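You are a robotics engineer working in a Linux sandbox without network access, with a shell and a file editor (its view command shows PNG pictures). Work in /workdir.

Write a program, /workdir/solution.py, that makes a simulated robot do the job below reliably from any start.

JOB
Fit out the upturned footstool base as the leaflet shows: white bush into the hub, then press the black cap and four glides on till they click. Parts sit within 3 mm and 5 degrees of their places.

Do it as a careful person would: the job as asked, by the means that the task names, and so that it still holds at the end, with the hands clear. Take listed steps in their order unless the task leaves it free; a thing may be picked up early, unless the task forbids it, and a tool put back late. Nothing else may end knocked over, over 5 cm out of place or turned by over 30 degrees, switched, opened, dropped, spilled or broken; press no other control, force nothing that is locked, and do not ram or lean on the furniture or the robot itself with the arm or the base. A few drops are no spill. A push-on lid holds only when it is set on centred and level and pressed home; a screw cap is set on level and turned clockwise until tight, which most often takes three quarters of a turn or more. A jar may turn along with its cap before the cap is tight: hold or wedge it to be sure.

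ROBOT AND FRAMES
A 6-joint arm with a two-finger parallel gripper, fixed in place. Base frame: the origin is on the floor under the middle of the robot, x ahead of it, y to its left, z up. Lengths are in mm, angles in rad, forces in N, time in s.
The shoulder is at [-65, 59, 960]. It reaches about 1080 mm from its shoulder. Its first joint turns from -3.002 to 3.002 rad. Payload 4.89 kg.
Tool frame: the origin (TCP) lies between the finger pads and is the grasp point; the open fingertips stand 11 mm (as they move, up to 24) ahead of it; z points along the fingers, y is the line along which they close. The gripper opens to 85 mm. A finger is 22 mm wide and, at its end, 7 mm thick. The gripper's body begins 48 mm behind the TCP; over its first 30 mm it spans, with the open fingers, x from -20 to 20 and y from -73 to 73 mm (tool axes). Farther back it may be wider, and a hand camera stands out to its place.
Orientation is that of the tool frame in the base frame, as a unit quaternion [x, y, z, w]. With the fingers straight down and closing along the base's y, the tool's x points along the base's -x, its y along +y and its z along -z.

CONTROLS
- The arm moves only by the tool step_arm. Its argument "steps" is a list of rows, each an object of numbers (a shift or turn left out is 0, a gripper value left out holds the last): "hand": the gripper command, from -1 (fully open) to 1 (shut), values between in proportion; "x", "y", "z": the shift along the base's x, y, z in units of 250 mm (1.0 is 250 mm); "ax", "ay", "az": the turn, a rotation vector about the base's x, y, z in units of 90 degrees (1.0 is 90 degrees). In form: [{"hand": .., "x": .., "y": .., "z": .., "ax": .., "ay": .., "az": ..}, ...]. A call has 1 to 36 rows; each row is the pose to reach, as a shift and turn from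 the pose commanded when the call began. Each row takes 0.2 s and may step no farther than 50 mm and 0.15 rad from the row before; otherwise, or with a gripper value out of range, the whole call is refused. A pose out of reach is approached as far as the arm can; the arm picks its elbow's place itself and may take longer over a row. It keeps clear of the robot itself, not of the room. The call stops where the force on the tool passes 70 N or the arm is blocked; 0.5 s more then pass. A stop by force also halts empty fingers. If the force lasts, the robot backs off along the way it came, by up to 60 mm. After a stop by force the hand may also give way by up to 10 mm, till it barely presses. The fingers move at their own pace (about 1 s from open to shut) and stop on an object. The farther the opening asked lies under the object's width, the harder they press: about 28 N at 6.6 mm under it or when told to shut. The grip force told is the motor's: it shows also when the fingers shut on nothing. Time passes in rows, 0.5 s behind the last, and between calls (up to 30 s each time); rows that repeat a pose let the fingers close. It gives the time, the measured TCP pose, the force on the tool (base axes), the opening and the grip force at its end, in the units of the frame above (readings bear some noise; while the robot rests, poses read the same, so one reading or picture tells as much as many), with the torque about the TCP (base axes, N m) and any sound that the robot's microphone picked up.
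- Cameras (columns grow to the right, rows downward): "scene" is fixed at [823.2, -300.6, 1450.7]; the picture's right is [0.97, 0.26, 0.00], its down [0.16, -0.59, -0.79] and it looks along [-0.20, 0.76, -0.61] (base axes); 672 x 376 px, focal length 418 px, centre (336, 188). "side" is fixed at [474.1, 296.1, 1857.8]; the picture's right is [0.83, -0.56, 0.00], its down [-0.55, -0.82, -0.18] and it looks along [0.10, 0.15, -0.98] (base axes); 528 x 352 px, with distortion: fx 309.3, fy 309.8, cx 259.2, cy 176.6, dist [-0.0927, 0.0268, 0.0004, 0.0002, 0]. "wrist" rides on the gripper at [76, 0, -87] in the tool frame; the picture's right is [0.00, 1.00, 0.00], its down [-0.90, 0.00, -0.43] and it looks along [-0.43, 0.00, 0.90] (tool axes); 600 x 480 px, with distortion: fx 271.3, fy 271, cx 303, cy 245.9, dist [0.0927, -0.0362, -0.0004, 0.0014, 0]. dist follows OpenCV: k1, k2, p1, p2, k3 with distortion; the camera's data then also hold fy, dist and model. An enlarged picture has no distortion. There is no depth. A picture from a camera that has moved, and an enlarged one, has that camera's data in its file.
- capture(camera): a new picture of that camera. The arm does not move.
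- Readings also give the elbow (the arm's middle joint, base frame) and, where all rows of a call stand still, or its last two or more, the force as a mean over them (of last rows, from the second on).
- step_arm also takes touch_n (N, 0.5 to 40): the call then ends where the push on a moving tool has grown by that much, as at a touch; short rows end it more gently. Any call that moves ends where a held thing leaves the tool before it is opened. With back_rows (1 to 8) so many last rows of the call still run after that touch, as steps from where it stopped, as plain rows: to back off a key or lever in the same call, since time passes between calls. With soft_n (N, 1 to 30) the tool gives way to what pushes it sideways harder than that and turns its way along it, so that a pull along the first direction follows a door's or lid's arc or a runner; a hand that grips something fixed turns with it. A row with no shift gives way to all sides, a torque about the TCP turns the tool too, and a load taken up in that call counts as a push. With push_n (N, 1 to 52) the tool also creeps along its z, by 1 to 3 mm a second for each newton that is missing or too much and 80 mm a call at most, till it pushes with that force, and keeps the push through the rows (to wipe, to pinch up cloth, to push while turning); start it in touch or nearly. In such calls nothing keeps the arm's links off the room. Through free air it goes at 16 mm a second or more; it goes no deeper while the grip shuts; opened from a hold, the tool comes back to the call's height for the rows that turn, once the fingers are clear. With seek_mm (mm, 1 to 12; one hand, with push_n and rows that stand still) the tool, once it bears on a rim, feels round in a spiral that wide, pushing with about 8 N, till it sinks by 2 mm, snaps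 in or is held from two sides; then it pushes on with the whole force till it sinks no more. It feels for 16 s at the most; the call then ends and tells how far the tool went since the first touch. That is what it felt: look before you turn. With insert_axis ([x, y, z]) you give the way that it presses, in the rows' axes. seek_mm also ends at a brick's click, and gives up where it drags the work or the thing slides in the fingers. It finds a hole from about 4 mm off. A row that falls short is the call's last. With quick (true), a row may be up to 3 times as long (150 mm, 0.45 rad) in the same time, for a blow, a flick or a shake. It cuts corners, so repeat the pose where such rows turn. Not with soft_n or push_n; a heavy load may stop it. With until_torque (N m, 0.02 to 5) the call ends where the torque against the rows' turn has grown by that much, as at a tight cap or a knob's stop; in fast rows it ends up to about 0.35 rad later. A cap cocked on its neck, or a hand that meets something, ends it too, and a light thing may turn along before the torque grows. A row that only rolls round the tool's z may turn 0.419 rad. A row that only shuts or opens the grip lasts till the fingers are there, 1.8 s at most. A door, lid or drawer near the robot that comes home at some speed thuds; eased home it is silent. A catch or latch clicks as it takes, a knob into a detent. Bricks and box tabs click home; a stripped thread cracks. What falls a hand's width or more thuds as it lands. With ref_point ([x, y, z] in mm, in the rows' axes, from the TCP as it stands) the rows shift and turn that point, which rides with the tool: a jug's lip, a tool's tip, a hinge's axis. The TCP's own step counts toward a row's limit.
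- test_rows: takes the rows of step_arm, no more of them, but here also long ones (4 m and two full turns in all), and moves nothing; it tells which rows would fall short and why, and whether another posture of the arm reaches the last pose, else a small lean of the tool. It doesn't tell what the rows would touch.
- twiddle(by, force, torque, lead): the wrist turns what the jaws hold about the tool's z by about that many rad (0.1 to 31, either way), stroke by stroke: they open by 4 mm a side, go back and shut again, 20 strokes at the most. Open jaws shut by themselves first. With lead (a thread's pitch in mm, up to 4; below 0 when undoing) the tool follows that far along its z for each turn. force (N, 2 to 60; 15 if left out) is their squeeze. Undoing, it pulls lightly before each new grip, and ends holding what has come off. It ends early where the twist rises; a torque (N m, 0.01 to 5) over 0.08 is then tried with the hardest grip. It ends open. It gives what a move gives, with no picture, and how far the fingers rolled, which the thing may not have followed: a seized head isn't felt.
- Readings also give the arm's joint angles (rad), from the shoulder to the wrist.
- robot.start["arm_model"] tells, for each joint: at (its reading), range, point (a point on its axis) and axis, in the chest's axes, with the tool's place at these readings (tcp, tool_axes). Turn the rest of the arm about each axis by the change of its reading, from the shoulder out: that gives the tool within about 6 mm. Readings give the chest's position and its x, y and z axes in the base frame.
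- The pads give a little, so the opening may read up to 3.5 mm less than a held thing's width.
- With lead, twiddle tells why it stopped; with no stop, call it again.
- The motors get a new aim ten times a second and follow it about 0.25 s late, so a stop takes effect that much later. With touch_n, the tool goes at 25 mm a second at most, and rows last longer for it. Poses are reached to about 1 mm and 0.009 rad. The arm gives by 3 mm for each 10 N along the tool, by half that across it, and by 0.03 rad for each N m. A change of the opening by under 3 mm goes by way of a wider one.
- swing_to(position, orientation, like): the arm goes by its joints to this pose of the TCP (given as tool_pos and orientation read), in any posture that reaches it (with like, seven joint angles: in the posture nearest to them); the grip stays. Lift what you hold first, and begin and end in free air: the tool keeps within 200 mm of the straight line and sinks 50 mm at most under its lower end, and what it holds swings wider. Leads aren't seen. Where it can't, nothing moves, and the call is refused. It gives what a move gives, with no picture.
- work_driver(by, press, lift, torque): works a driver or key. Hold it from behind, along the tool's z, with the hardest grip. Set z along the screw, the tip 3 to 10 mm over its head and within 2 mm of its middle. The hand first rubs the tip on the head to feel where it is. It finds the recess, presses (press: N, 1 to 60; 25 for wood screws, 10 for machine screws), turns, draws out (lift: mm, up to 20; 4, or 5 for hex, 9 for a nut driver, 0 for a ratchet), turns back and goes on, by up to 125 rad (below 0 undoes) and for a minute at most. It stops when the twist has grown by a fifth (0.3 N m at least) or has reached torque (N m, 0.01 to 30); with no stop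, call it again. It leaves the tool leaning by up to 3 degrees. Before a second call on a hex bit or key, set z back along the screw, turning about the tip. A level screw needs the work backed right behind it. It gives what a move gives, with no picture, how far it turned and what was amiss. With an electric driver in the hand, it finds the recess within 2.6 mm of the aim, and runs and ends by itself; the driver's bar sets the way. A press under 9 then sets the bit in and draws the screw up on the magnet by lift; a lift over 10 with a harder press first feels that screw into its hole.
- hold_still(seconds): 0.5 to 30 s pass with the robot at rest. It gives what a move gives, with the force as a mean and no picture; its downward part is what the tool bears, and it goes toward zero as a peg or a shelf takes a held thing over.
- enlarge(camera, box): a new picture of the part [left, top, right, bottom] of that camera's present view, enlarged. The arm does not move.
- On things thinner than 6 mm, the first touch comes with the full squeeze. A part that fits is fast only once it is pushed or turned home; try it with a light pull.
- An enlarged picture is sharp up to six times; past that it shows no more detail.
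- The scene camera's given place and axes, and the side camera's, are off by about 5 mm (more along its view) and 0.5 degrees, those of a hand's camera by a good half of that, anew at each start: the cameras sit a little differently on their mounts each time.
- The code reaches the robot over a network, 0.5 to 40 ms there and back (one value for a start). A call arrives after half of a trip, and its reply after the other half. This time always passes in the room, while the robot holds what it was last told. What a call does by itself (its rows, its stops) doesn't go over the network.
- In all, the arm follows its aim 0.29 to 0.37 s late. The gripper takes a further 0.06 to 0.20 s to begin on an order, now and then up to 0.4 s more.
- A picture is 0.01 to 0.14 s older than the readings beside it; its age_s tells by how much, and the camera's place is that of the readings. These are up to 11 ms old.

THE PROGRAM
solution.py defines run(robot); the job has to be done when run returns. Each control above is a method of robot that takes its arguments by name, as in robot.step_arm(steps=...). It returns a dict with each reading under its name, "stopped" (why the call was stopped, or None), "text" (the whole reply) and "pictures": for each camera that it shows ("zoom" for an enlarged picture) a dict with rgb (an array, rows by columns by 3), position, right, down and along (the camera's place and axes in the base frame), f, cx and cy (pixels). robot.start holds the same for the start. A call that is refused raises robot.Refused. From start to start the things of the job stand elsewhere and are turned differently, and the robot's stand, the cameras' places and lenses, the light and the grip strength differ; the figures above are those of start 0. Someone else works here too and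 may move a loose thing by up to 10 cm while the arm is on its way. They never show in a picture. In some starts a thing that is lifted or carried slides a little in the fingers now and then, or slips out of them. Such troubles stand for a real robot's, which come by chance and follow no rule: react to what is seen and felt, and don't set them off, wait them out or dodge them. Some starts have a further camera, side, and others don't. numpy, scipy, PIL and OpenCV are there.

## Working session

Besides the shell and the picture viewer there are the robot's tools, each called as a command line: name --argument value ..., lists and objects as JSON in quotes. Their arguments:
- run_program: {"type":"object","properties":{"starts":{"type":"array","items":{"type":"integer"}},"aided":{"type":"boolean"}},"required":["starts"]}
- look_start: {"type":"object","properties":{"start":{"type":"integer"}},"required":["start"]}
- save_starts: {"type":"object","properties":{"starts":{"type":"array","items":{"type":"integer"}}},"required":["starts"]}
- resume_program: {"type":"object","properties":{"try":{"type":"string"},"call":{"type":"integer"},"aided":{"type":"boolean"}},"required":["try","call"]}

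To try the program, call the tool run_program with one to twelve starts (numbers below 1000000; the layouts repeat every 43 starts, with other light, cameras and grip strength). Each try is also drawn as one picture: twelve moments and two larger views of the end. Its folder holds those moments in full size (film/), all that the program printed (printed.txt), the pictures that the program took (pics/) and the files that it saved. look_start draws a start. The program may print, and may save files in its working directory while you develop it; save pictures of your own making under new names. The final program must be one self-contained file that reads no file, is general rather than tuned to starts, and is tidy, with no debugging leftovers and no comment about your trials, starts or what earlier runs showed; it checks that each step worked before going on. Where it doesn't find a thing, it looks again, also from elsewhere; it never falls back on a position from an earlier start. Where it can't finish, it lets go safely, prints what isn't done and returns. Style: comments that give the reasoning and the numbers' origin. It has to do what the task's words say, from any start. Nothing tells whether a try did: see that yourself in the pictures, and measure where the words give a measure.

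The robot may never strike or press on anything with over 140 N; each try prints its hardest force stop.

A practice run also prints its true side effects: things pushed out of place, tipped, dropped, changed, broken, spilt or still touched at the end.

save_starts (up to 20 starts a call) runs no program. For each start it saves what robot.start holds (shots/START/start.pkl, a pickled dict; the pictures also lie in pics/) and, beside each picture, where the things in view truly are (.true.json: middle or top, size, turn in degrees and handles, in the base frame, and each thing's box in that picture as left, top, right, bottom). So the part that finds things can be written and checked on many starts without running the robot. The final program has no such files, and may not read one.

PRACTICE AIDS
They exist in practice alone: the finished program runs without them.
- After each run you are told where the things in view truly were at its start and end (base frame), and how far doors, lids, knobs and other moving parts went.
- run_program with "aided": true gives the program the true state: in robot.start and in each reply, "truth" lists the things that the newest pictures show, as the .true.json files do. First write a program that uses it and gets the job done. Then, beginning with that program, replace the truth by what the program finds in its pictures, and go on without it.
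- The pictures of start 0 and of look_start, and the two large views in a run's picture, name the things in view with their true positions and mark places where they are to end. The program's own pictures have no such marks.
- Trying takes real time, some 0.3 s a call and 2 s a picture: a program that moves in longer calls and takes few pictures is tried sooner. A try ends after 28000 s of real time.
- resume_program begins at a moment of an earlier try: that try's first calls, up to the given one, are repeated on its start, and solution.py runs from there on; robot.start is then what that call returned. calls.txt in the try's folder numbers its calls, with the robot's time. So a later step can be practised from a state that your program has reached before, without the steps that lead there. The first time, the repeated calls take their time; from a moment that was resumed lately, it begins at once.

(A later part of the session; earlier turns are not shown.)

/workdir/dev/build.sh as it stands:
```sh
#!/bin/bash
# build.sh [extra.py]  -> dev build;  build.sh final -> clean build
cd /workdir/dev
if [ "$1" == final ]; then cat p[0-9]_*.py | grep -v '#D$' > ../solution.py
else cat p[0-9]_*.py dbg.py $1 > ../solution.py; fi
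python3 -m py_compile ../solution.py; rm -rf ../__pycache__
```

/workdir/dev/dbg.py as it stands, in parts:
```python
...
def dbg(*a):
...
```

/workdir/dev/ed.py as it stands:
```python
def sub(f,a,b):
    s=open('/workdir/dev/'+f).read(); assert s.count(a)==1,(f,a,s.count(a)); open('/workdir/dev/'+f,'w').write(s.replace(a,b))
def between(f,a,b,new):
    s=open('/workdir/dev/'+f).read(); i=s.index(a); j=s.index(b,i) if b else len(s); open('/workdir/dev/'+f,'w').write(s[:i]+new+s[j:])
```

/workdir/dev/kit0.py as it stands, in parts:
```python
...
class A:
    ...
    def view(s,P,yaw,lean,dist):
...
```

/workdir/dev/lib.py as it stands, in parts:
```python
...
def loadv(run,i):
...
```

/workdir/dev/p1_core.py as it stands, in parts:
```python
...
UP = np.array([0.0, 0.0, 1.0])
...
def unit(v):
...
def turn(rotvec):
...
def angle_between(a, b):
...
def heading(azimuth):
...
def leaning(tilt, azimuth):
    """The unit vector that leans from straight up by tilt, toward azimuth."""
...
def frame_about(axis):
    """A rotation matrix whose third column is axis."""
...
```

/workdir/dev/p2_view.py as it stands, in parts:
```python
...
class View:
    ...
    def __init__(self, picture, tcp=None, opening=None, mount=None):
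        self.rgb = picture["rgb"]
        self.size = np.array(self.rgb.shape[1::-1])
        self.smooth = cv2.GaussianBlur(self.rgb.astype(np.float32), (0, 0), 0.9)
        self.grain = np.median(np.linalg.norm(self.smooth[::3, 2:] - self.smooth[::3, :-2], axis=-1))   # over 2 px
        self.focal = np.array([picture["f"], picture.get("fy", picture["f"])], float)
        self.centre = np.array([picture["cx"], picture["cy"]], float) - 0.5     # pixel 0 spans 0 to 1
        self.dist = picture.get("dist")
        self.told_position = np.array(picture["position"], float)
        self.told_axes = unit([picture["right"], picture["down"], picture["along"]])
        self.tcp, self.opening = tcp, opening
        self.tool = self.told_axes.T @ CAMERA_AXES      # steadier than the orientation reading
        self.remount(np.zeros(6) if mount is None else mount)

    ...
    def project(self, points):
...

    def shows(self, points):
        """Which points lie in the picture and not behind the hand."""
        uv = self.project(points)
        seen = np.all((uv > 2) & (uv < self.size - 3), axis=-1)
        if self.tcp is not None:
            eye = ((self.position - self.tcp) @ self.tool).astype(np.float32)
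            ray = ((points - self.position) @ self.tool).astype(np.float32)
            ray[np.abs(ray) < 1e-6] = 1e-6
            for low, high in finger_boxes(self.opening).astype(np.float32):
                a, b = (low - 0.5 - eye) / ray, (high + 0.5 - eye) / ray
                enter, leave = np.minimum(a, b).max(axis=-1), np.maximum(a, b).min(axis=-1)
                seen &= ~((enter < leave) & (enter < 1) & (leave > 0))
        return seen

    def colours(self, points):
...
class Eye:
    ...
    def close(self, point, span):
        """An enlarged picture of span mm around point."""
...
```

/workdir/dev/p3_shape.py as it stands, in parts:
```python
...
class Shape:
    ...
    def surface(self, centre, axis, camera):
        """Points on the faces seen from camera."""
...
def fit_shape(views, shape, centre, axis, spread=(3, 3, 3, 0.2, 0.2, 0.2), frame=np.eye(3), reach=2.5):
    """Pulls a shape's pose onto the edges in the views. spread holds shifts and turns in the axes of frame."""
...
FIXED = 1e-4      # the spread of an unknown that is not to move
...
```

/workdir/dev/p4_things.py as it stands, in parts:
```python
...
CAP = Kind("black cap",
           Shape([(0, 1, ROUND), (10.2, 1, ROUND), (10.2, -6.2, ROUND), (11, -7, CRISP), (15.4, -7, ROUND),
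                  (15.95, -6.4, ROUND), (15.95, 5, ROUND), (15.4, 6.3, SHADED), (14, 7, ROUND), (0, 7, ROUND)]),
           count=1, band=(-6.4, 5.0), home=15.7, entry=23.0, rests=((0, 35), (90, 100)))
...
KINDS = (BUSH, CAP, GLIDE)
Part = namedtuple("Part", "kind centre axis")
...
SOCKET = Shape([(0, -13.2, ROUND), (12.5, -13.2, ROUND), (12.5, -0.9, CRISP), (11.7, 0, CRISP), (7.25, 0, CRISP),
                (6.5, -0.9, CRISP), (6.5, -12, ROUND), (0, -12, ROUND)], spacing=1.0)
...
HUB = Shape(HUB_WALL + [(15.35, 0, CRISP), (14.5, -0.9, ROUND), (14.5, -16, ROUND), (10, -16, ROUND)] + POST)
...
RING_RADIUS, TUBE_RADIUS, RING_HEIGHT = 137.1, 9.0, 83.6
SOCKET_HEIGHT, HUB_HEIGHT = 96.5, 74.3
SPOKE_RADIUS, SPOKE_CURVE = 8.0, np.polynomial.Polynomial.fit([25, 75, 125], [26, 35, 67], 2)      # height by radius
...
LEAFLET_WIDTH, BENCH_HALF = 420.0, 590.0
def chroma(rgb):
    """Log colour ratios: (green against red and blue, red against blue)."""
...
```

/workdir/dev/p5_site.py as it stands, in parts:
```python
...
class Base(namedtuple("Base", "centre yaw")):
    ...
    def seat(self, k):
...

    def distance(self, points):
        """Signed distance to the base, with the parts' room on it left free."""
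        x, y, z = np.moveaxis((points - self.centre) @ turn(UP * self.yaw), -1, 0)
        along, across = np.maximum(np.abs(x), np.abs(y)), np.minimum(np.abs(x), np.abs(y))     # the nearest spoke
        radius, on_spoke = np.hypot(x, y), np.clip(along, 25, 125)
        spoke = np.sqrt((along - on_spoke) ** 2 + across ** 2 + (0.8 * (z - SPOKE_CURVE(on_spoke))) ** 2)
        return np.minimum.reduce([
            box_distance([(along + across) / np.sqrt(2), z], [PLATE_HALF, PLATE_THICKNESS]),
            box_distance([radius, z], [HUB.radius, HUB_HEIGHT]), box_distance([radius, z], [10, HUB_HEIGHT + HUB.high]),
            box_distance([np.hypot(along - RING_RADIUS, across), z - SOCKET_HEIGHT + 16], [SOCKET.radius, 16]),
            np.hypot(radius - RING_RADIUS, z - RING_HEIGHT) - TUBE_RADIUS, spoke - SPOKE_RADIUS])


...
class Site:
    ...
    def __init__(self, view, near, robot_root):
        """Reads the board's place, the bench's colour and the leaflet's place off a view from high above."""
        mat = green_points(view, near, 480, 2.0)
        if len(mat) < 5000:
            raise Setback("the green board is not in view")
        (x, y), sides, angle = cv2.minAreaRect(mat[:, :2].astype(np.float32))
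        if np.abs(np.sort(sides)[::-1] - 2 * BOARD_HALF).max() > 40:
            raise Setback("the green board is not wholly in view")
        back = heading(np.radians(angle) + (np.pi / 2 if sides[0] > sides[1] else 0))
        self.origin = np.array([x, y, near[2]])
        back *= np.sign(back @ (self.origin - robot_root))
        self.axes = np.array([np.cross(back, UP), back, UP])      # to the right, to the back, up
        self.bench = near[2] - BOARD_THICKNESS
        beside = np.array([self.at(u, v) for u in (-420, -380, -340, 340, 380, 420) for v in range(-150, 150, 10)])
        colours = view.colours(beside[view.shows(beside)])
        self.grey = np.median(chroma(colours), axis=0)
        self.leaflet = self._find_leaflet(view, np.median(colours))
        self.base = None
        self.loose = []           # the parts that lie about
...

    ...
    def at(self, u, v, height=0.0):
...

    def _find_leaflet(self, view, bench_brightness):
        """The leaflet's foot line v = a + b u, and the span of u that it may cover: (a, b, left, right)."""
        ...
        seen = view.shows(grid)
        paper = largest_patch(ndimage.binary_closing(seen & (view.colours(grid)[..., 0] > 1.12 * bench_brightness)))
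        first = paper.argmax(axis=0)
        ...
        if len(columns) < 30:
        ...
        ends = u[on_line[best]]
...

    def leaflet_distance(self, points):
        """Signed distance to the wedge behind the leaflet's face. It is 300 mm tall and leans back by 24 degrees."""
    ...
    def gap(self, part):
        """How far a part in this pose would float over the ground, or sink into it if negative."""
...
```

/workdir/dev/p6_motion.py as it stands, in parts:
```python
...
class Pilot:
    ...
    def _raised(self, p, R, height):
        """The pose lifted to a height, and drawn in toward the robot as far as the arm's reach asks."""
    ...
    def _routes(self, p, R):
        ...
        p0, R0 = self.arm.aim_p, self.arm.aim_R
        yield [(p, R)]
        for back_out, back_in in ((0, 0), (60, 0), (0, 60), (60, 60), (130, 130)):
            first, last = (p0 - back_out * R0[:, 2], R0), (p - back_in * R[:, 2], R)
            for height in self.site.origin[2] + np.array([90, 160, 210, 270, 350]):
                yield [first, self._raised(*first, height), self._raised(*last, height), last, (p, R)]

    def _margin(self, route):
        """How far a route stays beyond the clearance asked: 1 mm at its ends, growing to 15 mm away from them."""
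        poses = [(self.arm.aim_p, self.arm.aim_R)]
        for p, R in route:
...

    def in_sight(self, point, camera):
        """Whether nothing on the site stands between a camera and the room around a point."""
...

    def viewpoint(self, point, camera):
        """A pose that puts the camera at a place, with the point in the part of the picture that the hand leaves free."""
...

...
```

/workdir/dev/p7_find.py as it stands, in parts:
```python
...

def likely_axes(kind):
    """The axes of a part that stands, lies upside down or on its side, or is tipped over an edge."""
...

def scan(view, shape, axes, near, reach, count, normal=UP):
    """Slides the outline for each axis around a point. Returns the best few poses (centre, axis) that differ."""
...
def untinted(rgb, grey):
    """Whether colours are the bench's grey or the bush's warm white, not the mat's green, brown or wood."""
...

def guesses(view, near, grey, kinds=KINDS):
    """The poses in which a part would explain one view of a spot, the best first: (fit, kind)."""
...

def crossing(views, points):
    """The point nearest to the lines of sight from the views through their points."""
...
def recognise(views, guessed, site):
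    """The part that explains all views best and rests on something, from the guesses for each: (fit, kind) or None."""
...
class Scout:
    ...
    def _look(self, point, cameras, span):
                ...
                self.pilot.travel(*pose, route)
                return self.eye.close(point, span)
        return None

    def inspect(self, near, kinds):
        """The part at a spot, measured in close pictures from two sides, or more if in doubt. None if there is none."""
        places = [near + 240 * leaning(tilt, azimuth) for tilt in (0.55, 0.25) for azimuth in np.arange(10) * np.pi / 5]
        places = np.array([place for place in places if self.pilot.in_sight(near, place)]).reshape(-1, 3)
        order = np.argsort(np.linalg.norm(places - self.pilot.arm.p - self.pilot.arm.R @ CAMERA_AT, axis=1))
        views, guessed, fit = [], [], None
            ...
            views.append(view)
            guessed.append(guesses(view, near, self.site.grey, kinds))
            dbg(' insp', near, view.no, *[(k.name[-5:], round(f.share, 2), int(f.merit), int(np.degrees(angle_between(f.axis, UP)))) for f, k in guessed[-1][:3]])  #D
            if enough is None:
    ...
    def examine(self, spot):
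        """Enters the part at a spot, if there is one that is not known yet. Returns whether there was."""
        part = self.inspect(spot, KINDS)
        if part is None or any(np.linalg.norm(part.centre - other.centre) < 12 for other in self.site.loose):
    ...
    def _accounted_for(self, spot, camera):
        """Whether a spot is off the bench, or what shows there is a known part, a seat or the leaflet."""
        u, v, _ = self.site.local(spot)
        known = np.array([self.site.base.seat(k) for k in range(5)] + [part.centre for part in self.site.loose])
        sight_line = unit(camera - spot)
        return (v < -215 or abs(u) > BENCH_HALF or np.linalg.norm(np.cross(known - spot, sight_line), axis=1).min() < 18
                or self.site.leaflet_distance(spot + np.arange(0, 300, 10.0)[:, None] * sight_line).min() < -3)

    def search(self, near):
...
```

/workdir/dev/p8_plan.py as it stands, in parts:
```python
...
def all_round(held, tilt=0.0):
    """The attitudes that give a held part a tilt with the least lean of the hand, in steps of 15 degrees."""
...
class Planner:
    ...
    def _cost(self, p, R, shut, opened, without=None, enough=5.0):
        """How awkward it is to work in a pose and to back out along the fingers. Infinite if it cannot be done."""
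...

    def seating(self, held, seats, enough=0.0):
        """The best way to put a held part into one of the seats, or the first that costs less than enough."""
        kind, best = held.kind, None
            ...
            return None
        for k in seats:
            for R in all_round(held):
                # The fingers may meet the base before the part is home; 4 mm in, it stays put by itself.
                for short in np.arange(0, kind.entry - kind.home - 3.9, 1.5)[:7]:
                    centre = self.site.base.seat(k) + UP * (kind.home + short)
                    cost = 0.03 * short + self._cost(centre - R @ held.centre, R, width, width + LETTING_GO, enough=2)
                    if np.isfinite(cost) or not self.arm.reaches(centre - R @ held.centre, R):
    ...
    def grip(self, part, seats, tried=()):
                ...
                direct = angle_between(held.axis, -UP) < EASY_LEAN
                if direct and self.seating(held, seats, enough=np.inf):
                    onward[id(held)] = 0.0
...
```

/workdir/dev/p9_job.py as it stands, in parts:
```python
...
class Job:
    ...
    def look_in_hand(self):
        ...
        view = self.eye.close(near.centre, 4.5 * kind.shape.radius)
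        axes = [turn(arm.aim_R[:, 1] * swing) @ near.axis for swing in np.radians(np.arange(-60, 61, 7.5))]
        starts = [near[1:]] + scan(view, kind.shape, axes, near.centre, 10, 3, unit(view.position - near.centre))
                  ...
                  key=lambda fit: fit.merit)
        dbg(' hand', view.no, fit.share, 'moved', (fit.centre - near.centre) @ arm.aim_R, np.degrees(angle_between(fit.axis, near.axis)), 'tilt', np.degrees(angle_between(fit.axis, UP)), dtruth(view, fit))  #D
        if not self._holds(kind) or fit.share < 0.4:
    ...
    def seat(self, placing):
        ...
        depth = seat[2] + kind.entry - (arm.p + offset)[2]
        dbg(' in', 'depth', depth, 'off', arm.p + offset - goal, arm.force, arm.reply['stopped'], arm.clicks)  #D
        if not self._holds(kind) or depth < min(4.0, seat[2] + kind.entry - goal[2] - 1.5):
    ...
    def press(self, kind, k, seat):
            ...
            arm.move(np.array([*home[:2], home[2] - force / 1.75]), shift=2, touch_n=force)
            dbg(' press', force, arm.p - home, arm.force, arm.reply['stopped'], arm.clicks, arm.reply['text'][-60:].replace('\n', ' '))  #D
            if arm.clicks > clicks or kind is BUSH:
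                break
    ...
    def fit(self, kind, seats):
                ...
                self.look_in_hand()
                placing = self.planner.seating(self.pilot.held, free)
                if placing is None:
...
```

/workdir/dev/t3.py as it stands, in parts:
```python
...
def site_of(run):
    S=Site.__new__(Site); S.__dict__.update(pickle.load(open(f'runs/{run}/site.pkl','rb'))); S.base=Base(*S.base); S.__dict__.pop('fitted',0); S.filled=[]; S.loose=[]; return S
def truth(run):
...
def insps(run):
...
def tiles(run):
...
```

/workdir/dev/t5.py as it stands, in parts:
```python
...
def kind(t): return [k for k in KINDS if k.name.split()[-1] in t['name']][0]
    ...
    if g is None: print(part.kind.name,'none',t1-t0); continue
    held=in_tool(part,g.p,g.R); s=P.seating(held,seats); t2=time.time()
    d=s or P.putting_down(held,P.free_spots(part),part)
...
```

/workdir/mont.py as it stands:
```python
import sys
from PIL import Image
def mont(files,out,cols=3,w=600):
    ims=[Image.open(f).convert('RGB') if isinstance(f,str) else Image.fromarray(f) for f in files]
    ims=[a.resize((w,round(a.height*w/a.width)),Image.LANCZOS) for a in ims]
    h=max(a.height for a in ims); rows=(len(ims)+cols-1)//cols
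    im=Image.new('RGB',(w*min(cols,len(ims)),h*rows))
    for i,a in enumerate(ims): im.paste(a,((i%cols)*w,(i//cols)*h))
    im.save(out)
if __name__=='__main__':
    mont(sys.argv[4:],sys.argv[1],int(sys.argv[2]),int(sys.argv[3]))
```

View /workdir/pics/a.png

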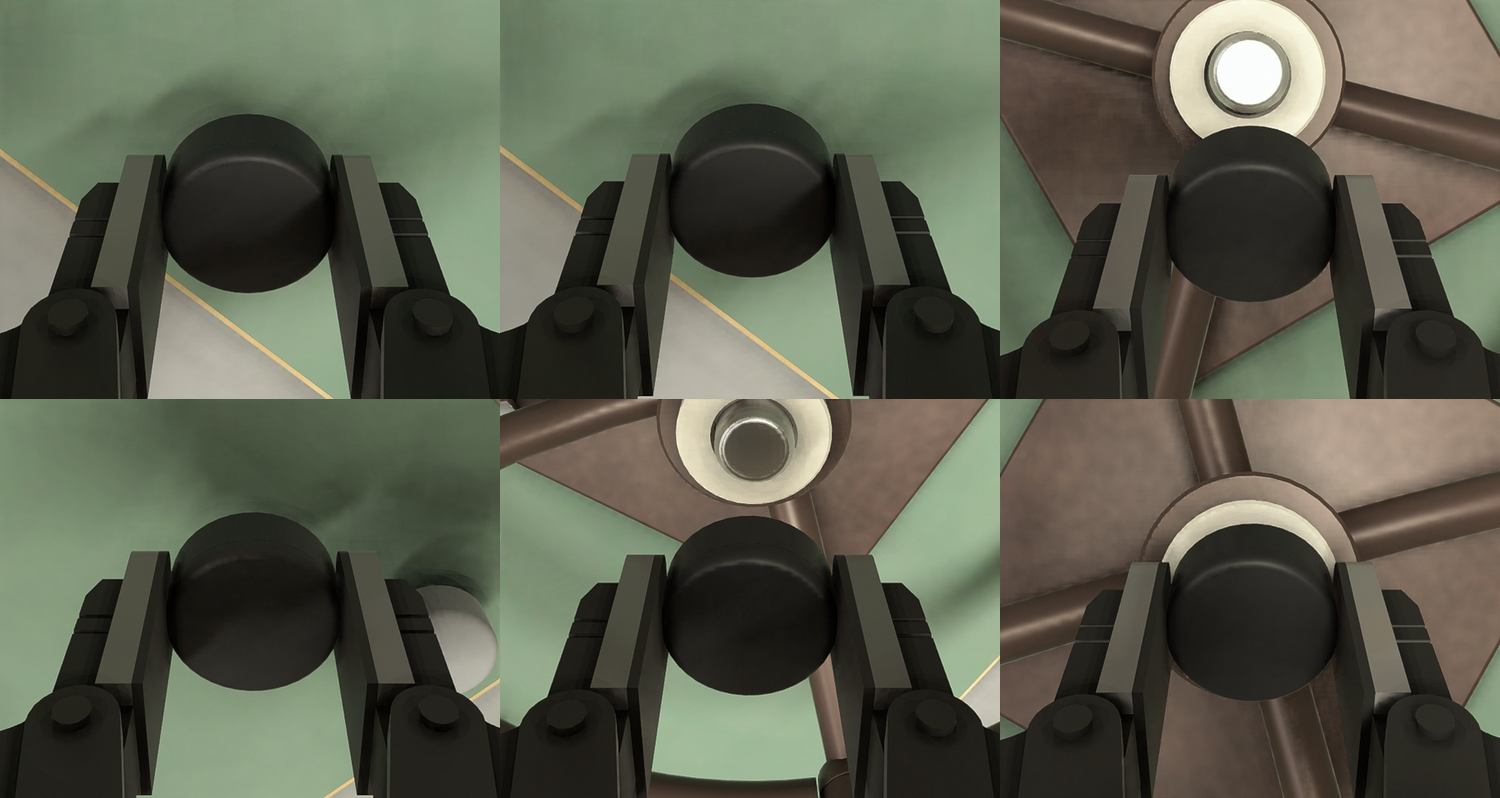

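```bash
cd /workdir/dev; python3 - <<'E'
from ed import *
between('p9_job.py','        axes = [turn(arm.aim_R[:, 1] * swing)',"        dbg(' hand'",'''
        def best_fit(axes, swing):
            starts = [near[1:]] + scan(view, kind.shape, axes, near.centre, 10, 3, unit(view.position - near.centre))
            return max((fit_shape([view], kind.shape, *start, (3, 1, 3, FIXED, swing, FIXED), arm.aim_R) for start in starts),
                       key=lambda fit: fit.merit)

        # A squat part's outline hardly changes as it swings, so a swing is believed only if it fits clearly better.
        fit = best_fit([near.axis], FIXED)
        swung = best_fit([turn(arm.aim_R[:, 1] * swing) @ near.axis for swing in np.radians(np.arange(-60, 61, 7.5))], 0.2)
        dbg(' swung', swung.share, np.degrees(angle_between(swung.axis, near.axis)))  #D
        if swung.share > fit.share + 0.2 and fit.share < 0.65:
            fit = swung
''')
sub('p9_job.py',"arm.reply['stopped'], arm.clicks, arm.reply['text'][-60:].replace('\\n', ' '))","arm.reply['stopped'], arm.clicks)")
sub('p7_find.py',"round(f.share, 2)","round(float(f.share), 2)")
E
sed -i "s/arm.reply\['stopped'\]\(.*\)#D/str(arm.reply['stopped'])[:30]\1#D/" p9_job.py; ./build.sh; rm -rf ../runs/012_start0/v*.pkl
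```

```text
(no output)
```

run_program --starts '[0]' --aided true

```text
start 0: the program ran to its end; ended at 1939 s after 1131 calls; force stops 0; side effects: none; picture: runs/013_start0/film.png
truly, at the start (base frame, mm): white hub bush middle [398.0, 572.0, 763.0], turned -116.0 degrees; black post cap middle [752.0, 147.0, 758.0], turned -68.0 degrees; grey foot glide middle [471.0, 670.0, 751.0], turned 3.0 degrees; grey foot glide middle [573.0, 689.0, 762.0], turned -68.0 degrees; grey foot glide middle [725.0, 188.0, 762.0], turned 122.0 degrees; grey foot glide middle [683.0, 141.0, 751.0], turned -3.0 degrees
truly, at the end (base frame, mm): white hub bush middle [643.0, 519.0, 771.0], turned 173.0 degrees; black post cap middle [752.0, 147.0, 758.0], turned -68.0 degrees; grey foot glide middle [471.0, 670.0, 751.0], turned 3.0 degrees; grey foot glide middle [573.0, 689.0, 762.0], turned -68.0 degrees; grey foot glide middle [725.0, 188.0, 762.0], turned 122.0 degrees; grey foot glide middle [683.0, 141.0, 751.0], turned -3.0 degrees; footstool leaflet middle [959.0, 574.0, 873.0], turned -44.0 degrees; footstool base middle [665.0, 410.0, 799.0], turned -45.0 degrees; footstool job board middle [665.0, 410.0, 753.0], turned -45.0 degrees
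Trying again: the arm was stopped on its way (stopped in row 9: the held thing left the tool; the commanded pose is now the measured one)
Trying again: the hand cannot get at a white bush
Not done: a white bush was not found
```

```bash
cd /workdir; grep -v '^spots' runs/013_start0/dbg.txt | grep -A28 'PICK white' | cut -c1-170; grep -c insp runs/013_start0/dbg.txt; grep -n "left the tool" -B3 -A1 runs/013_start0/calls.txt | cut -c1-300
```

```text
PICK white bush [398.32, 572.68, 762.93] tilt 0.0 lean 0.0 cam -0.0 held [0.0, 0.0, 23.99] 56.0
 pre 42 0.99 [0.14, 0.2, 0.07] TRUE  bush d=[0.2, 0.9, -0.1] tilt 0
 at True [-0.58, 0.12, -0.78] [1.0, 0.3, 1.1] None
 grip 39.3 [0.23, -0.15, 0.09] 27.6
 swung 0.86 0.04
 hand 43 0.87 moved [0.05, 0.85, 0.54] 0.0 tilt 0.0 TRUE  bush d=[-0.3, 0.8, -1.0] tilt 0
SETBACK the arm was stopped on its way (stopped in row 9: the held thing left the tool; the commanded pose is now the measured one)
 insp [640.15, 516.07, 758.93] 45 ('k cap', 0.71, 30, 88) (' bush', 0.59, 28, 72) ('k cap', 0.65, 21, 118)
 insp [645.52, 516.78, 763.03] 46 ('k cap', 0.64, 19, 85) ('glide', 0.64, 15, 27) (' bush', 0.55, 15, 66)
   both glide [646.32, 515.73, 768.44] 34.47 0.68 36.0 TRUE  bush d=[3.3, -3.3, -2.6] tilt 86
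 insp [646.32, 515.73, 768.44] 47 (' bush', 0.62, 55, 128) ('k cap', 0.77, 35, 90) ('k cap', 0.73, 33, 26)
   both black cap [641.35, 514.79, 770.17] 89.33 0.7 85.0 TRUE  bush d=[-1.7, -4.2, -0.8] tilt 86
 insp [753.08, 147.44, 758.93] 51 ('k cap', 0.88, 55, 19) ('k cap', 0.84, 49, 1) ('k cap', 0.83, 44, 15)
 insp [752.49, 145.82, 756.83] 52 ('k cap', 0.95, 65, 31) ('k cap', 0.94, 64, 27) ('k cap', 0.88, 46, 0)
   both black cap [752.64, 147.68, 757.29] 3.75 0.89 104.0 TRUE t cap d=[0.6, 0.7, -0.7] tilt 0
 insp [646.88, 511.35, 758.93] 54 ('k cap', 0.66, 25, 90) ('k cap', 0.61, 12, 83) ('glide', 0.53, 3, 91)
 insp [647.49, 515.13, 758.41] 55 ('k cap', 0.69, 28, 32) ('k cap', 0.69, 26, 91) ('k cap', 0.68, 23, 21)
   both black cap [642.21, 514.16, 769.78] 93.13 0.71 59.0 TRUE  bush d=[-0.8, -4.8, -1.2] tilt 86
 insp [756.36, 142.16, 758.93] 59 ('k cap', 0.96, 66, 4) ('k cap', 0.94, 64, 14) ('k cap', 0.91, 59, 21)
 insp [752.58, 148.4, 756.81] 60 ('k cap', 0.93, 62, 25) ('k cap', 0.92, 60, 32) ('k cap', 0.93, 53, 0)
   both black cap [752.65, 148.07, 757.49] 3.09 0.93 115.0 TRUE t cap d=[0.7, 1.1, -0.5] tilt 0
 insp [625.08, 185.44, 758.93] 63 ('k cap', 0.52, 3, 90) ('k cap', 0.36, -21, 92) (' bush', 0.41, -26, 72)
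 insp [615.14, 174.13, 758.75] 64 ('glide', 0.42, -8, 54) ('k cap', 0.43, -9, 120) ('k cap', 0.31, -22, 41)
   both black cap [614.42, 174.73, 753.93] 90.94 0.34 -44.5 TRUE glide d=[-68.6, 33.7, 2.9] tilt 0
 insp [731.36, 79.16, 758.93] 65 ('k cap', 0.43, -10, 124) ('glide', 0.37, -13, 61) ('k cap', 0.34, -18, 90)
 insp [435.52, 375.0, 758.93] 66 ('glide', 0.4, -10, 99) ('glide', 0.35, -15, 56) (' bush', 0.43, -24, 68)
 insp [655.08, 155.44, 758.93] 67 (' bush', 0.5, 0, 74) ('k cap', 0.5, 0, 89) ('glide', 0.41, -9, 7)
 insp [648.87, 168.33, 760.25] 68 ('glide', 0.34, -16, 54) ('glide', 0.32, -17, 23) ('k cap', 0.35, -19, 93)
   both black cap [662.59, 174.36, 763.94] 98.05 0.19 -76.5 TRUE glide d=[-20.4, 33.4, 12.9] tilt 0
234
```

View /workdir/runs/013_start0/film.png

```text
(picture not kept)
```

```bash
cd /workdir; grep -n -E 'SETB|PICK|both white' runs/013_start0/dbg.txt | cut -c1-150 | tail -12; cd dev; python3 - <<'E'
from lib import *
mont([loadv('013_start0',i).rgb for i in (44,45,46,47,54,55)],'../pics/a.png',3,500)
E
sed -n 128,140p ../runs/013_start0/calls.txt | cut -c1-200
```

```text
6:   both white bush [398.32, 572.68, 761.78] 0.21 0.97 302.5 TRUE  bush d=[0.3, 0.7, -1.2] tilt 0
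28:PICK white bush [398.32, 572.68, 762.93] tilt 0.0 lean 0.0 cam -0.0 held [0.0, 0.0, 23.99] 56.0
34:SETBACK the arm was stopped on its way (stopped in row 9: the held thing left the tool; the commanded pose is now the measured one)
105:   both white bush [757.39, 630.18, 761.51] 78.01 0.22 -186.0 TRUE  bush d=[114.4, 111.2, -9.5] tilt 86
118:   both white bush [643.8, 520.81, 770.04] 81.03 0.76 172.0 TRUE  bush d=[0.8, 1.8, -1.0] tilt 86
119:SETBACK the hand cannot get at a white bush
144:   both white bush [515.55, 309.48, 770.5] 73.3 0.39 -66.0 TRUE glide d=[-167.5, 168.5, 19.5] tilt 0
246:   both white bush [955.02, 439.42, 756.42] 61.94 0.35 -93.5 TRUE  bush d=[312.0, -79.6, -14.6] tilt 86
406:   both white bush [449.17, 357.64, 753.54] 67.76 0.26 -173.5 TRUE  bush d=[-193.8, -161.4, -17.5] tilt 86
426:   both white bush [892.67, 487.02, 756.21] 62.39 0.38 -68.0 TRUE  bush d=[249.7, -32.0, -14.8] tilt 86
128 185.0 s hold_still
129 185.0 s enlarge
130 188.1 s step_arm
131 189.1 s hold_still
132 189.1 s enlarge
133 191.7 s step_arm
134 192.7 s hold_still
135 192.7 s enlarge
136 197.3 s step_arm
137 198.3 s hold_still
138 198.3 s enlarge
139 203.3 s step_arm
140 204.3 s hold_still
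```

View /workdir/pics/a.png

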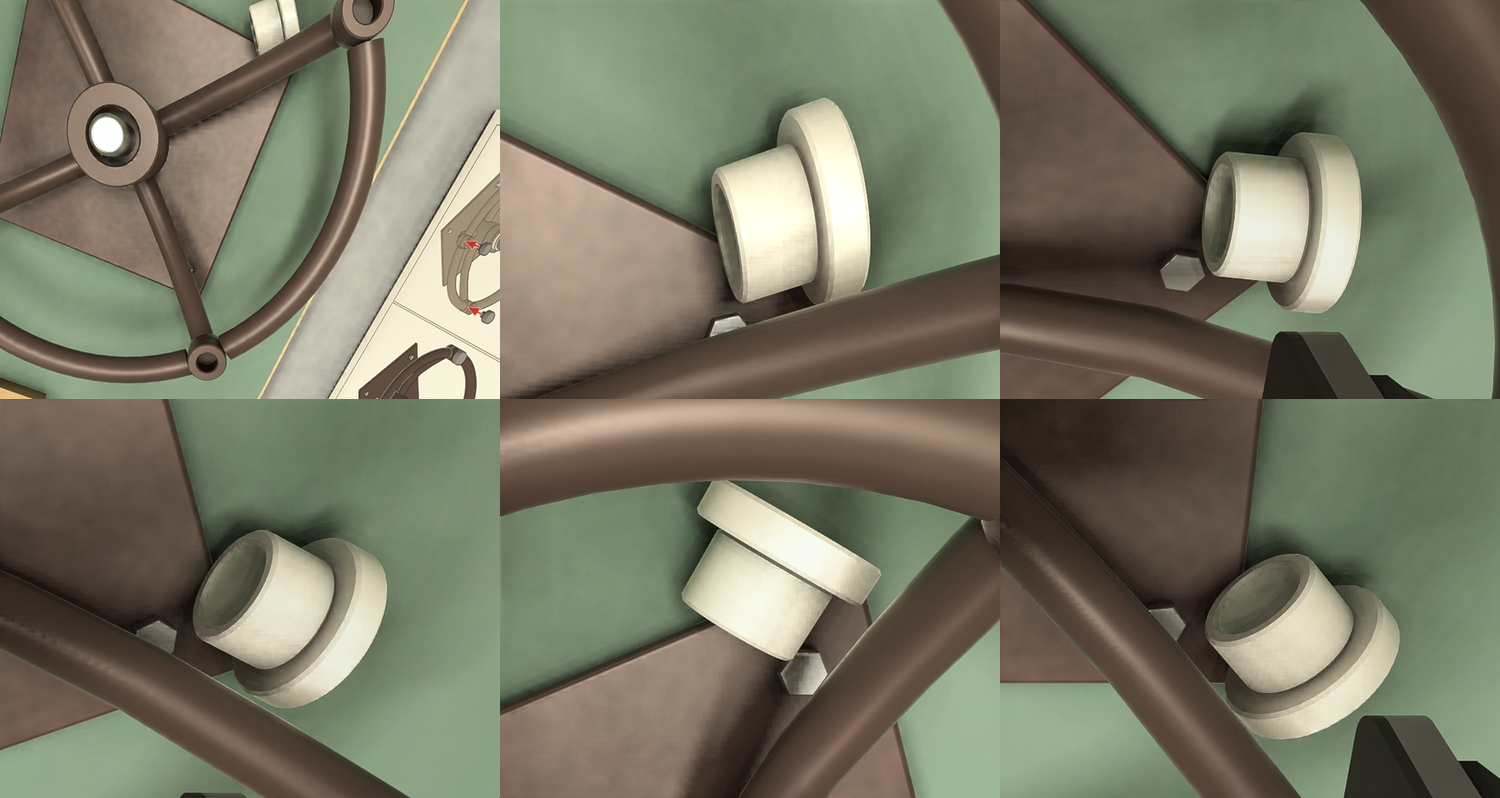

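```bash
cd /workdir/dev; cat > t7.py <<'E'
from t3 import *
def kind(t): return [k for k in KINDS if k.name.split()[-1] in t['name']][0]
for run in ('011_start6','011_start37','011_start42','013_start0'):
    S=site_of(run); T=truth(run); C=np.array([t['centre'] for t in T]); out={}; mats=[]
    no0=[n for n,_ in tiles(run)][0]-1; v=loadv(run,no0)
    beside=np.array([S.at(u,w) for u in (-420,-380,-340,340,380,420) for w in range(-150,150,10)]); ref=np.median(v.colours(beside[v.shows(beside)]))
    for near,no,both in list(insps(run))[:60]:
        v=loadv(run,no); g=chroma(v.smooth)[...,0]-S.grey[0]>0.1
        if g.mean()>0.3: mats.append(np.median(v.smooth[g]))
        d=np.linalg.norm(C[:,:2]-near[:2],axis=1); t=T[d.argmin()]
        if d.min()<13:
          for n in (no,no+1):
            v=loadv(run,n); k=kind(t); P=k.shape.surface(np.array(t['centre']),leaning(np.radians(t['tilt']),0),v.position); P=P[v.shows(P)]
            if len(P): out.setdefault(k.name,[]).append(round(float(np.median(v.colours(P)))/float(ref),2))
    print(run,ref,np.percentile(mats,[0,25,50,75,100])/ref,{k:(min(a),max(a)) for k,a in out.items()})
E
python3 t7.py
```

```text
011_start6 175.46289 [0.63 0.79 0.83 0.84 0.97] {'glide': (0.51, 1.27), 'white bush': (0.93, 1.27), 'black cap': (0.47, 0.54)}
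011_start37 139.71835 [0.65 0.76 0.79 0.82 0.86] {'white bush': (0.82, 1.56), 'glide': (0.7, 1.12), 'black cap': (0.28, 0.29)}
011_start42 165.98851 [0.57 0.7  0.77 0.82 0.93] {'glide': (0.51, 1.29), 'white bush': (0.72, 1.28)}
013_start0 169.8198 [0.61 0.72 0.78 0.85 0.99] {'white bush': (0.79, 1.35), 'glide': (0.92, 1.19), 'black cap': (0.42, 0.61)}
```

```bash
cd /workdir/dev; python3 - <<'E'
from ed import *
sub('p2_view.py','''        self.tool = self.told_axes.T''','''        self.depths = None
        self.tool = self.told_axes.T''')
sub('p2_view.py','''    def shows(self, points):
        """Which points lie in the picture and not behind the hand."""
        uv = self.project(points)
        seen = np.all((uv > 2) & (uv < self.size - 3), axis=-1)
''','''    def screen(self, balls):
        """Takes note of balls (x, y, z, radius) that hide what lies behind them."""
        self.depths = np.full(self.rgb.shape[:2], np.inf, np.float32)
        depths = (balls[:, :3] - self.position) @ self.axes[2]
        for k in np.argsort(-depths)[:np.sum(depths > 30)]:
            middle = np.round(self.project(balls[k, :3])).astype(int)
            cv2.circle(self.depths, middle.tolist(), int((balls[k, 3] + 1) * self.focal[0] / depths[k]), float(depths[k]), -1)

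    def shows(self, points):
        """Which points lie in the picture and not behind the hand or a screen."""
        uv = self.project(points)
        seen = np.all((uv > 2) & (uv < self.size - 3), axis=-1)
        if self.depths is not None:
            column, row = np.moveaxis(np.clip(uv, 0, self.size - 1).astype(int), -1, 0)
            seen &= (points - self.position) @ self.axes[2] < self.depths[row, column]
''')
sub('p5_site.py','''    def distance(self, points):
        """Signed distance to the base''','''    def balls(self):
        """The ring, the spokes, the sockets and the hub as balls (x, y, z, radius)."""
        balls = [(*RING_RADIUS * heading(a) + RING_HEIGHT * UP, TUBE_RADIUS) for a in np.arange(240) * np.pi / 120]
        balls += [(0, 0, z, HUB.radius) for z in np.arange(30, HUB_HEIGHT - 5, 6)]
        for outward in map(heading, self.yaw + np.arange(4) * np.pi / 2):
            balls += [(*r * outward + SPOKE_CURVE(r) * UP, SPOKE_RADIUS) for r in np.arange(28, 130, 3)]
            balls += [(*RING_RADIUS * outward + z * UP, SOCKET.radius) for z in np.arange(75, SOCKET_HEIGHT, 5)]
        return np.array(balls) + [*self.centre, 0]

    def distance(self, points):
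        """Signed distance to the base''')
sub('p5_site.py','''        self.grey = np.median(chroma(colours), axis=0)
        self.leaflet = self._find_leaflet(view, np.median(colours))''','''        self.grey, self.brightness = np.median(chroma(colours), axis=0), np.median(colours)
        self.leaflet = self._find_leaflet(view)''')
sub('p5_site.py','def _find_leaflet(self, view, bench_brightness):','def _find_leaflet(self, view):')
sub('p5_site.py','1.12 * bench_brightness','1.12 * self.brightness')
between('p7_find.py','def likely_axes','def scan','''# Axes all round, about 17 degrees apart.
ALL_AXES = np.array([leaning(tilt, azimuth) for tilt in np.linspace(0, np.pi, 12)
                     for azimuth in np.linspace(0, 2 * np.pi, max(1, round(22 * np.sin(tilt))), endpoint=False)])


''')
between('p7_find.py','def guesses','def crossing','''def looks_like(kind, colours, site):
    """Whether the colours of a part's faces suit a kind. Even lit, the cap has under 0.6 of the bench's brightness."""
    dark, bright = np.percentile(colours.mean(axis=-1), [30, 80]) / site.brightness
    return untinted(colours, site.grey).mean() > 0.5 and (dark < 0.62 if kind is CAP else bright > 0.5)


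def guesses(view, near, site):
    """The poses in which a part would explain one view of a spot, the best first: (fit, kind)."""
    found = []
    for kind in KINDS:
        for centre, axis in scan(view, kind.shape, ALL_AXES, near, 14, 6):
            faces = kind.shape.surface(centre, axis, view.position)
            faces = faces[view.shows(faces)]
            if len(faces) > 8 and looks_like(kind, view.colours(faces), site):
                frame = frame_about(unit(centre - view.position))
                found.append((fit_shape([view], kind.shape, centre, axis, (3, 3, 3, 0.2, 0.2, 0.2), frame), kind))
    return sorted(found, key=lambda entry: -entry[0].merit)


''')
sub('p7_find.py','guesses(view, near, self.site.grey, kinds)','guesses(view, near, self.site)')
sub('p7_find.py','def inspect(self, near, kinds):','def inspect(self, near):')
sub('p7_find.py','self.inspect(spot, KINDS)','self.inspect(spot)')
sub('p7_find.py','''                return self.eye.close(point, span)
''','''                view = self.eye.close(point, span)
                view.screen(self.site.base.balls())
                return view
''')
sub('p7_find.py','''        places = [near + 240 * leaning(tilt, azimuth) for tilt in (0.55, 0.25) for azimuth in np.arange(10) * np.pi / 5]
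        places = np.array([place for place in places if self.pilot.in_sight(near, place)]).reshape(-1, 3)
''','''        places = np.array([near + 240 * leaning(tilt, azimuth) for tilt in (0.55, 0.25) for azimuth in np.arange(10) * np.pi / 5])
        room = np.array([self.pilot.sight_room(near, place) for place in places])
        places = places[room >= min(15, np.sort(room)[-7])]
''')
between('p6_motion.py','    def in_sight(','    def viewpoint(','''    def sight_room(self, point, camera):
        """How far the base and the leaflet stay from the line of sight to a point."""
        ray = point + np.arange(30.0, 200.0, 5.0)[:, None] * unit(camera - point)
        return min(self.site.base.distance(ray).min(), self.site.leaflet_distance(ray).min())

''')
sub('p7_find.py','''        known = np.array([self.site.base.seat(k) for k in range(5)] + [part.centre for part in self.site.loose])
        sight_line = unit(camera - spot)
        return (v < -215 or abs(u) > BENCH_HALF or np.linalg.norm(np.cross(known - spot, sight_line), axis=1).min() < 18
''','''        sight_line = unit(camera - spot)
        return (v < -215 or abs(u) > BENCH_HALF
                or any(np.linalg.norm(np.cross(part.centre - spot, sight_line)) < 18 for part in self.site.loose + self.site.fitted)
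''')
sub('p7_find.py','a known part, a seat or the leaflet','a known part or the leaflet')
# seats: nearest first
sub('p8_plan.py','''        for k in seats:
            for R in all_round(held):
''','''        way = {k: np.linalg.norm(self.site.base.seat(k) - source) / 200 for k in seats}
        for k in sorted(seats, key=way.get):
            detour = way[k] - min(way.values())
            for R in all_round(held) if best is None or detour < best.cost else ():
''')
sub('p8_plan.py','cost = 0.03 * short + self._cost(','cost = detour + 0.03 * short + self._cost(')
sub('p8_plan.py','def seating(self, held, seats, enough=0.0):','def seating(self, held, source, seats, enough=0.0):')
sub('p8_plan.py','The best way to put a held part into one of the seats,','The best way to bring a held part from source into one of the seats,')
sub('p8_plan.py','self.seating(held, seats, enough=np.inf)','self.seating(held, part.centre, seats[:1] if False else seats, enough=np.inf)'.replace('seats[:1] if False else seats','seats'))
sub('p9_job.py','self.planner.seating(self.pilot.held, free)','self.planner.seating(self.pilot.held, self.arm.p, free)')
sub('t5.py','P.seating(held,seats)','P.seating(held,part.centre,seats)')
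sub('t3.py',"S.filled=[];","S.filled=[]; S.brightness=getattr(S,'brightness',0) or {6:175,37:140,42:166,0:170}[int(run.split('start')[1])];")
E
cat > t4.py <<'E'
from t3 import *
for run in sys.argv[1:]:
    T=truth(run); C=np.array([t['centre'] for t in T]); S=site_of(run); fa1=[];fa2=[]; t0=time.time(); n=0
    for near,no,both in insps(run):
        d=np.linalg.norm(C[:,:2]-near[:2],axis=1); t=T[d.argmin()]
        if not both or (n>12 and d.min()>13): continue
        n+=1
        V=[loadv(run,no),loadv(run,no+1)]; [v.screen(S.base.balls()) for v in V]; G=[guesses(v,near,S) for v in V]; r=recognise(V,G,S); s1=max([g[0].share for g in G[0]],default=0)
        if d.min()<13: print('  ',t['name'][-5:],t['tilt'],'%.2f'%s1,*([] if not r else [r[1].name[-5:],r[0].centre-t['centre'],round(np.degrees(angle_between(r[0].axis,UP))),'%.2f'%r[0].share]),'grain %.1f'%V[0].grain)
        elif d.min()>30: fa1.append(round(float(s1),2)); fa2.append(round(float(r[0].share),2) if r else 0)
    print(run,len(fa1),sorted(fa1)[-8:],sorted(fa2)[-8:],round((time.time()-t0)/n,1))
E
python3 t4.py 011_start6 011_start42 & python3 - <<'E'
from t3 import *
run='013_start0'; S=site_of(run)
for nos in ((45,46),(54,55),(46,47)):
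    V=[loadv(run,n) for n in nos]; [v.screen(S.base.balls()) for v in V]; G=[guesses(v,np.array([643,516,760.]),S) for v in V]; r=recognise(V,G,S)
    print(r[1].name,r[0].centre,np.degrees(angle_between(r[0].axis,UP)),r[0].share,S.gap(Part(r[1],r[0].centre,r[0].axis)))
ims=[]
for n in (44,45,47,54):
    v=loadv(run,n); v.screen(S.base.balls()); im=v.rgb.copy(); im[np.isfinite(v.depths),2]=200; ims.append(im)
mont(ims,'pics/a.png',4,400)
E
wait
```

```text
white bush [643.71 519.37 770.31] 86.17138403529944 0.8088235294117647 -0.18399395824769726
white bush [643.85 519.67 769.85] 86.36092914901616 0.8020304568527918 -0.6545371988186162
white bush [643.59 519.21 770.59] 86.07697058014371 0.8181818181818182 0.10305856527645574
   glide 0 0.90 glide [ 1.16 -0.75  0.34] 5 0.88 grain 0.8
   glide 57 0.83 glide [-1.28  0.92  0.79] 48 0.67 grain 0.8
    bush 0 0.96  bush [ 1.02 -0.15  0.14] 0 0.93 grain 0.8
   glide 0 0.94 glide [ 0.29 -0.04  0.14] 3 0.91 grain 0.8
   glide 0 0.99 glide [ 1.05 -0.47  0.28] 0 0.95 grain 0.7
   t cap 0 0.94 k cap [ 0.2  -0.92 -0.17] 0 0.83 grain 0.8
   glide 0 0.94 glide [ 0.46 -0.01  0.19] 2 0.93 grain 0.8
011_start6 9 [0.34, 0.37, 0.42, 0.44, 0.55, 0.57, 0.57, 0.61] [0, 0, 0, 0, 0, 0, 0, 0.21] 2.9
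   glide 0 0.99 glide [-0.02 -0.66 -0.12] 1 0.94 grain 0.8
   glide 95 0.67 glide [ 0.15 -0.91 -0.25] 95 0.79 grain 0.7
    bush 0 0.99  bush [ 0.1  -0.5  -0.37] 0 0.99 grain 0.7
   glide 0 1.00 glide [ 0.56 -0.67  0.29] 1 0.97 grain 0.9
   glide 0 0.91 glide [ 0.61 -0.2   0.37] 4 0.95 grain 0.7
011_start42 9 [0.43, 0.43, 0.46, 0.47, 0.47, 0.53, 0.56, 0.72] [0, 0, 0, 0, 0, 0.19, 0.21, 0.4] 5.4
```

View /workdir/pics/a.png

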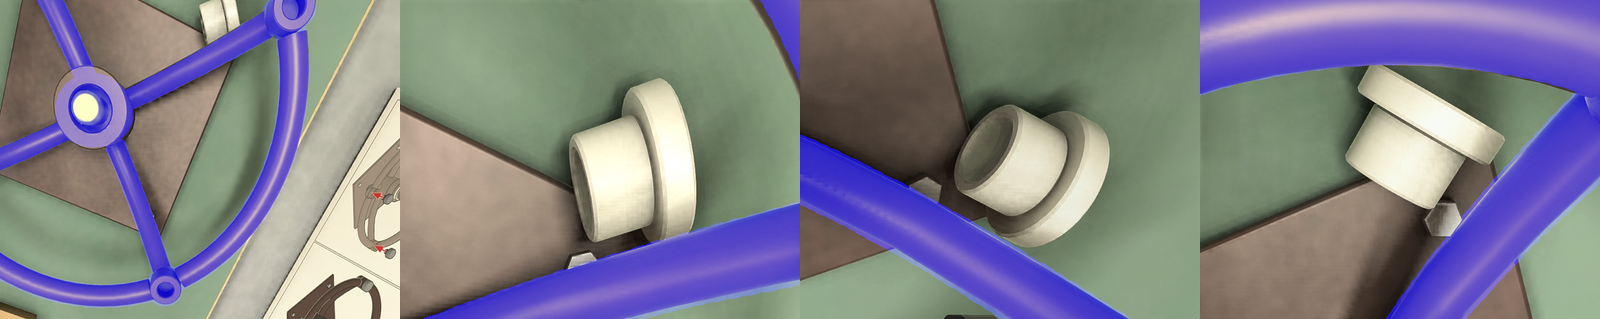

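```bash
cd /workdir/dev; python3 - <<'E'
from ed import *
sub('p6_motion.py','''        yield [(p, R)]
        for back_out''','''        yield [(p, R)]
        if self.held is not None:
            # A part is carried low for as long as there is room, and only lifted beside the base.
            outward = (p0 - self.site.base.centre) * [1, 1, 0]
            for radius in (RING_RADIUS + 70, RING_RADIUS + 100):
                beside = p0 + unit(outward) * min(0, radius - np.linalg.norm(outward)), R0
                for height in self.site.origin[2] + np.array([160, 185]):
                    yield [beside, self._raised(*beside, height), self._raised(p, R, height), (p, R)]
        for back_out''')
E
./build.sh; rm -rf ../runs/013_start0/v{07,08,09,1,2,3,4}*.pkl
```

```text
(no output)
```

run_program --starts '[0,1,28]' --aided true

```text
start 0: the program ran to its end; ended at 406 s after 290 calls; force stops 0; side effects: none; picture: runs/014_start0/film.png
truly, at the start (base frame, mm): white hub bush middle [398.0, 572.0, 763.0], turned -116.0 degrees; black post cap middle [752.0, 147.0, 758.0], turned -68.0 degrees; grey foot glide middle [471.0, 670.0, 751.0], turned 3.0 degrees; grey foot glide middle [573.0, 689.0, 762.0], turned -68.0 degrees; grey foot glide middle [725.0, 188.0, 762.0], turned 122.0 degrees; grey foot glide middle [683.0, 141.0, 751.0], turned -3.0 degrees
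truly, at the end (base frame, mm): white hub bush middle [665.0, 410.0, 822.0], turned -145.0 degrees; black post cap middle [665.0, 410.0, 841.0], turned -56.0 degrees; grey foot glide middle [528.0, 410.0, 847.0], turned -11.0 degrees; grey foot glide middle [665.0, 547.0, 847.0], turned -82.0 degrees; grey foot glide middle [665.0, 273.0, 847.0], turned 136.0 degrees; grey foot glide middle [802.0, 410.0, 847.0], turned 13.0 degrees; footstool base middle [665.0, 410.0, 799.0], turned -45.0 degrees; footstool job board middle [665.0, 410.0, 753.0], turned -45.0 degrees

start 1: the program ran to its end; ended at 537 s after 343 calls; force stops 0; side effects: none; picture: runs/014_start1/film.png
truly, at the start (base frame, mm): white hub bush middle [494.0, 811.0, 763.0], turned 137.0 degrees; black post cap middle [786.0, 271.0, 758.0], turned 20.0 degrees; grey foot glide middle [375.0, 645.0, 763.0], turned 45.0 degrees; grey foot glide middle [409.0, 718.0, 762.0], turned 78.0 degrees; grey foot glide middle [852.0, 282.0, 751.0], turned -90.0 degrees; grey foot glide middle [873.0, 453.0, 762.0], turned -5.0 degrees
truly, at the end (base frame, mm): white hub bush middle [629.0, 516.0, 822.0], turned 123.0 degrees; black post cap middle [629.0, 516.0, 841.0], turned 40.0 degrees; grey foot glide middle [629.0, 653.0, 847.0], turned 100.0 degrees; grey foot glide middle [492.0, 516.0, 847.0], turned 64.0 degrees; grey foot glide middle [629.0, 379.0, 847.0], turned -75.0 degrees; grey foot glide middle [766.0, 516.0, 847.0], turned 3.0 degrees; footstool base middle [629.0, 516.0, 799.0], turned -45.0 degrees; footstool job board middle [629.0, 516.0, 753.0], turned -45.0 degrees; footstool leaflet middle [910.0, 691.0, 873.0], turned -38.0 degrees

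start 28: the program ran to its end; ended at 534 s after 390 calls; force stops 0; side effects: none; picture: runs/014_start28/film.png
truly, at the start (base frame, mm): white hub bush middle [422.0, 683.0, 752.0], turned 89.0 degrees; black post cap middle [921.0, 215.0, 754.0], turned 163.0 degrees; grey foot glide middle [570.0, 665.0, 762.0], turned 101.0 degrees; grey foot glide middle [337.0, 506.0, 762.0], turned 75.0 degrees; grey foot glide middle [846.0, 327.0, 762.0], turned 120.0 degrees; grey foot glide middle [907.0, 301.0, 762.0], turned 51.0 degrees; footstool base middle [629.0, 375.0, 799.0], turned -45.0 degrees
truly, at the end (base frame, mm): white hub bush middle [630.0, 375.0, 822.0], turned 56.0 degrees; black post cap middle [629.0, 375.0, 841.0], turned 175.0 degrees; grey foot glide middle [629.0, 512.0, 847.0], turned 86.0 degrees; grey foot glide middle [492.0, 375.0, 847.0], turned 65.0 degrees; grey foot glide middle [766.0, 375.0, 847.0], turned 118.0 degrees; grey foot glide middle [629.0, 238.0, 847.0], turned 44.0 degrees; footstool base middle [629.0, 375.0, 799.0], turned -45.0 degrees; footstool job board middle [629.0, 375.0, 753.0], turned -45.0 degrees; footstool leaflet middle [868.0, 560.0, 873.0], turned -44.0 degrees
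Trying again: the white bush does not show in the fingers
Trying again: the white bush did not go in
Trying again: the glide did not go in
```

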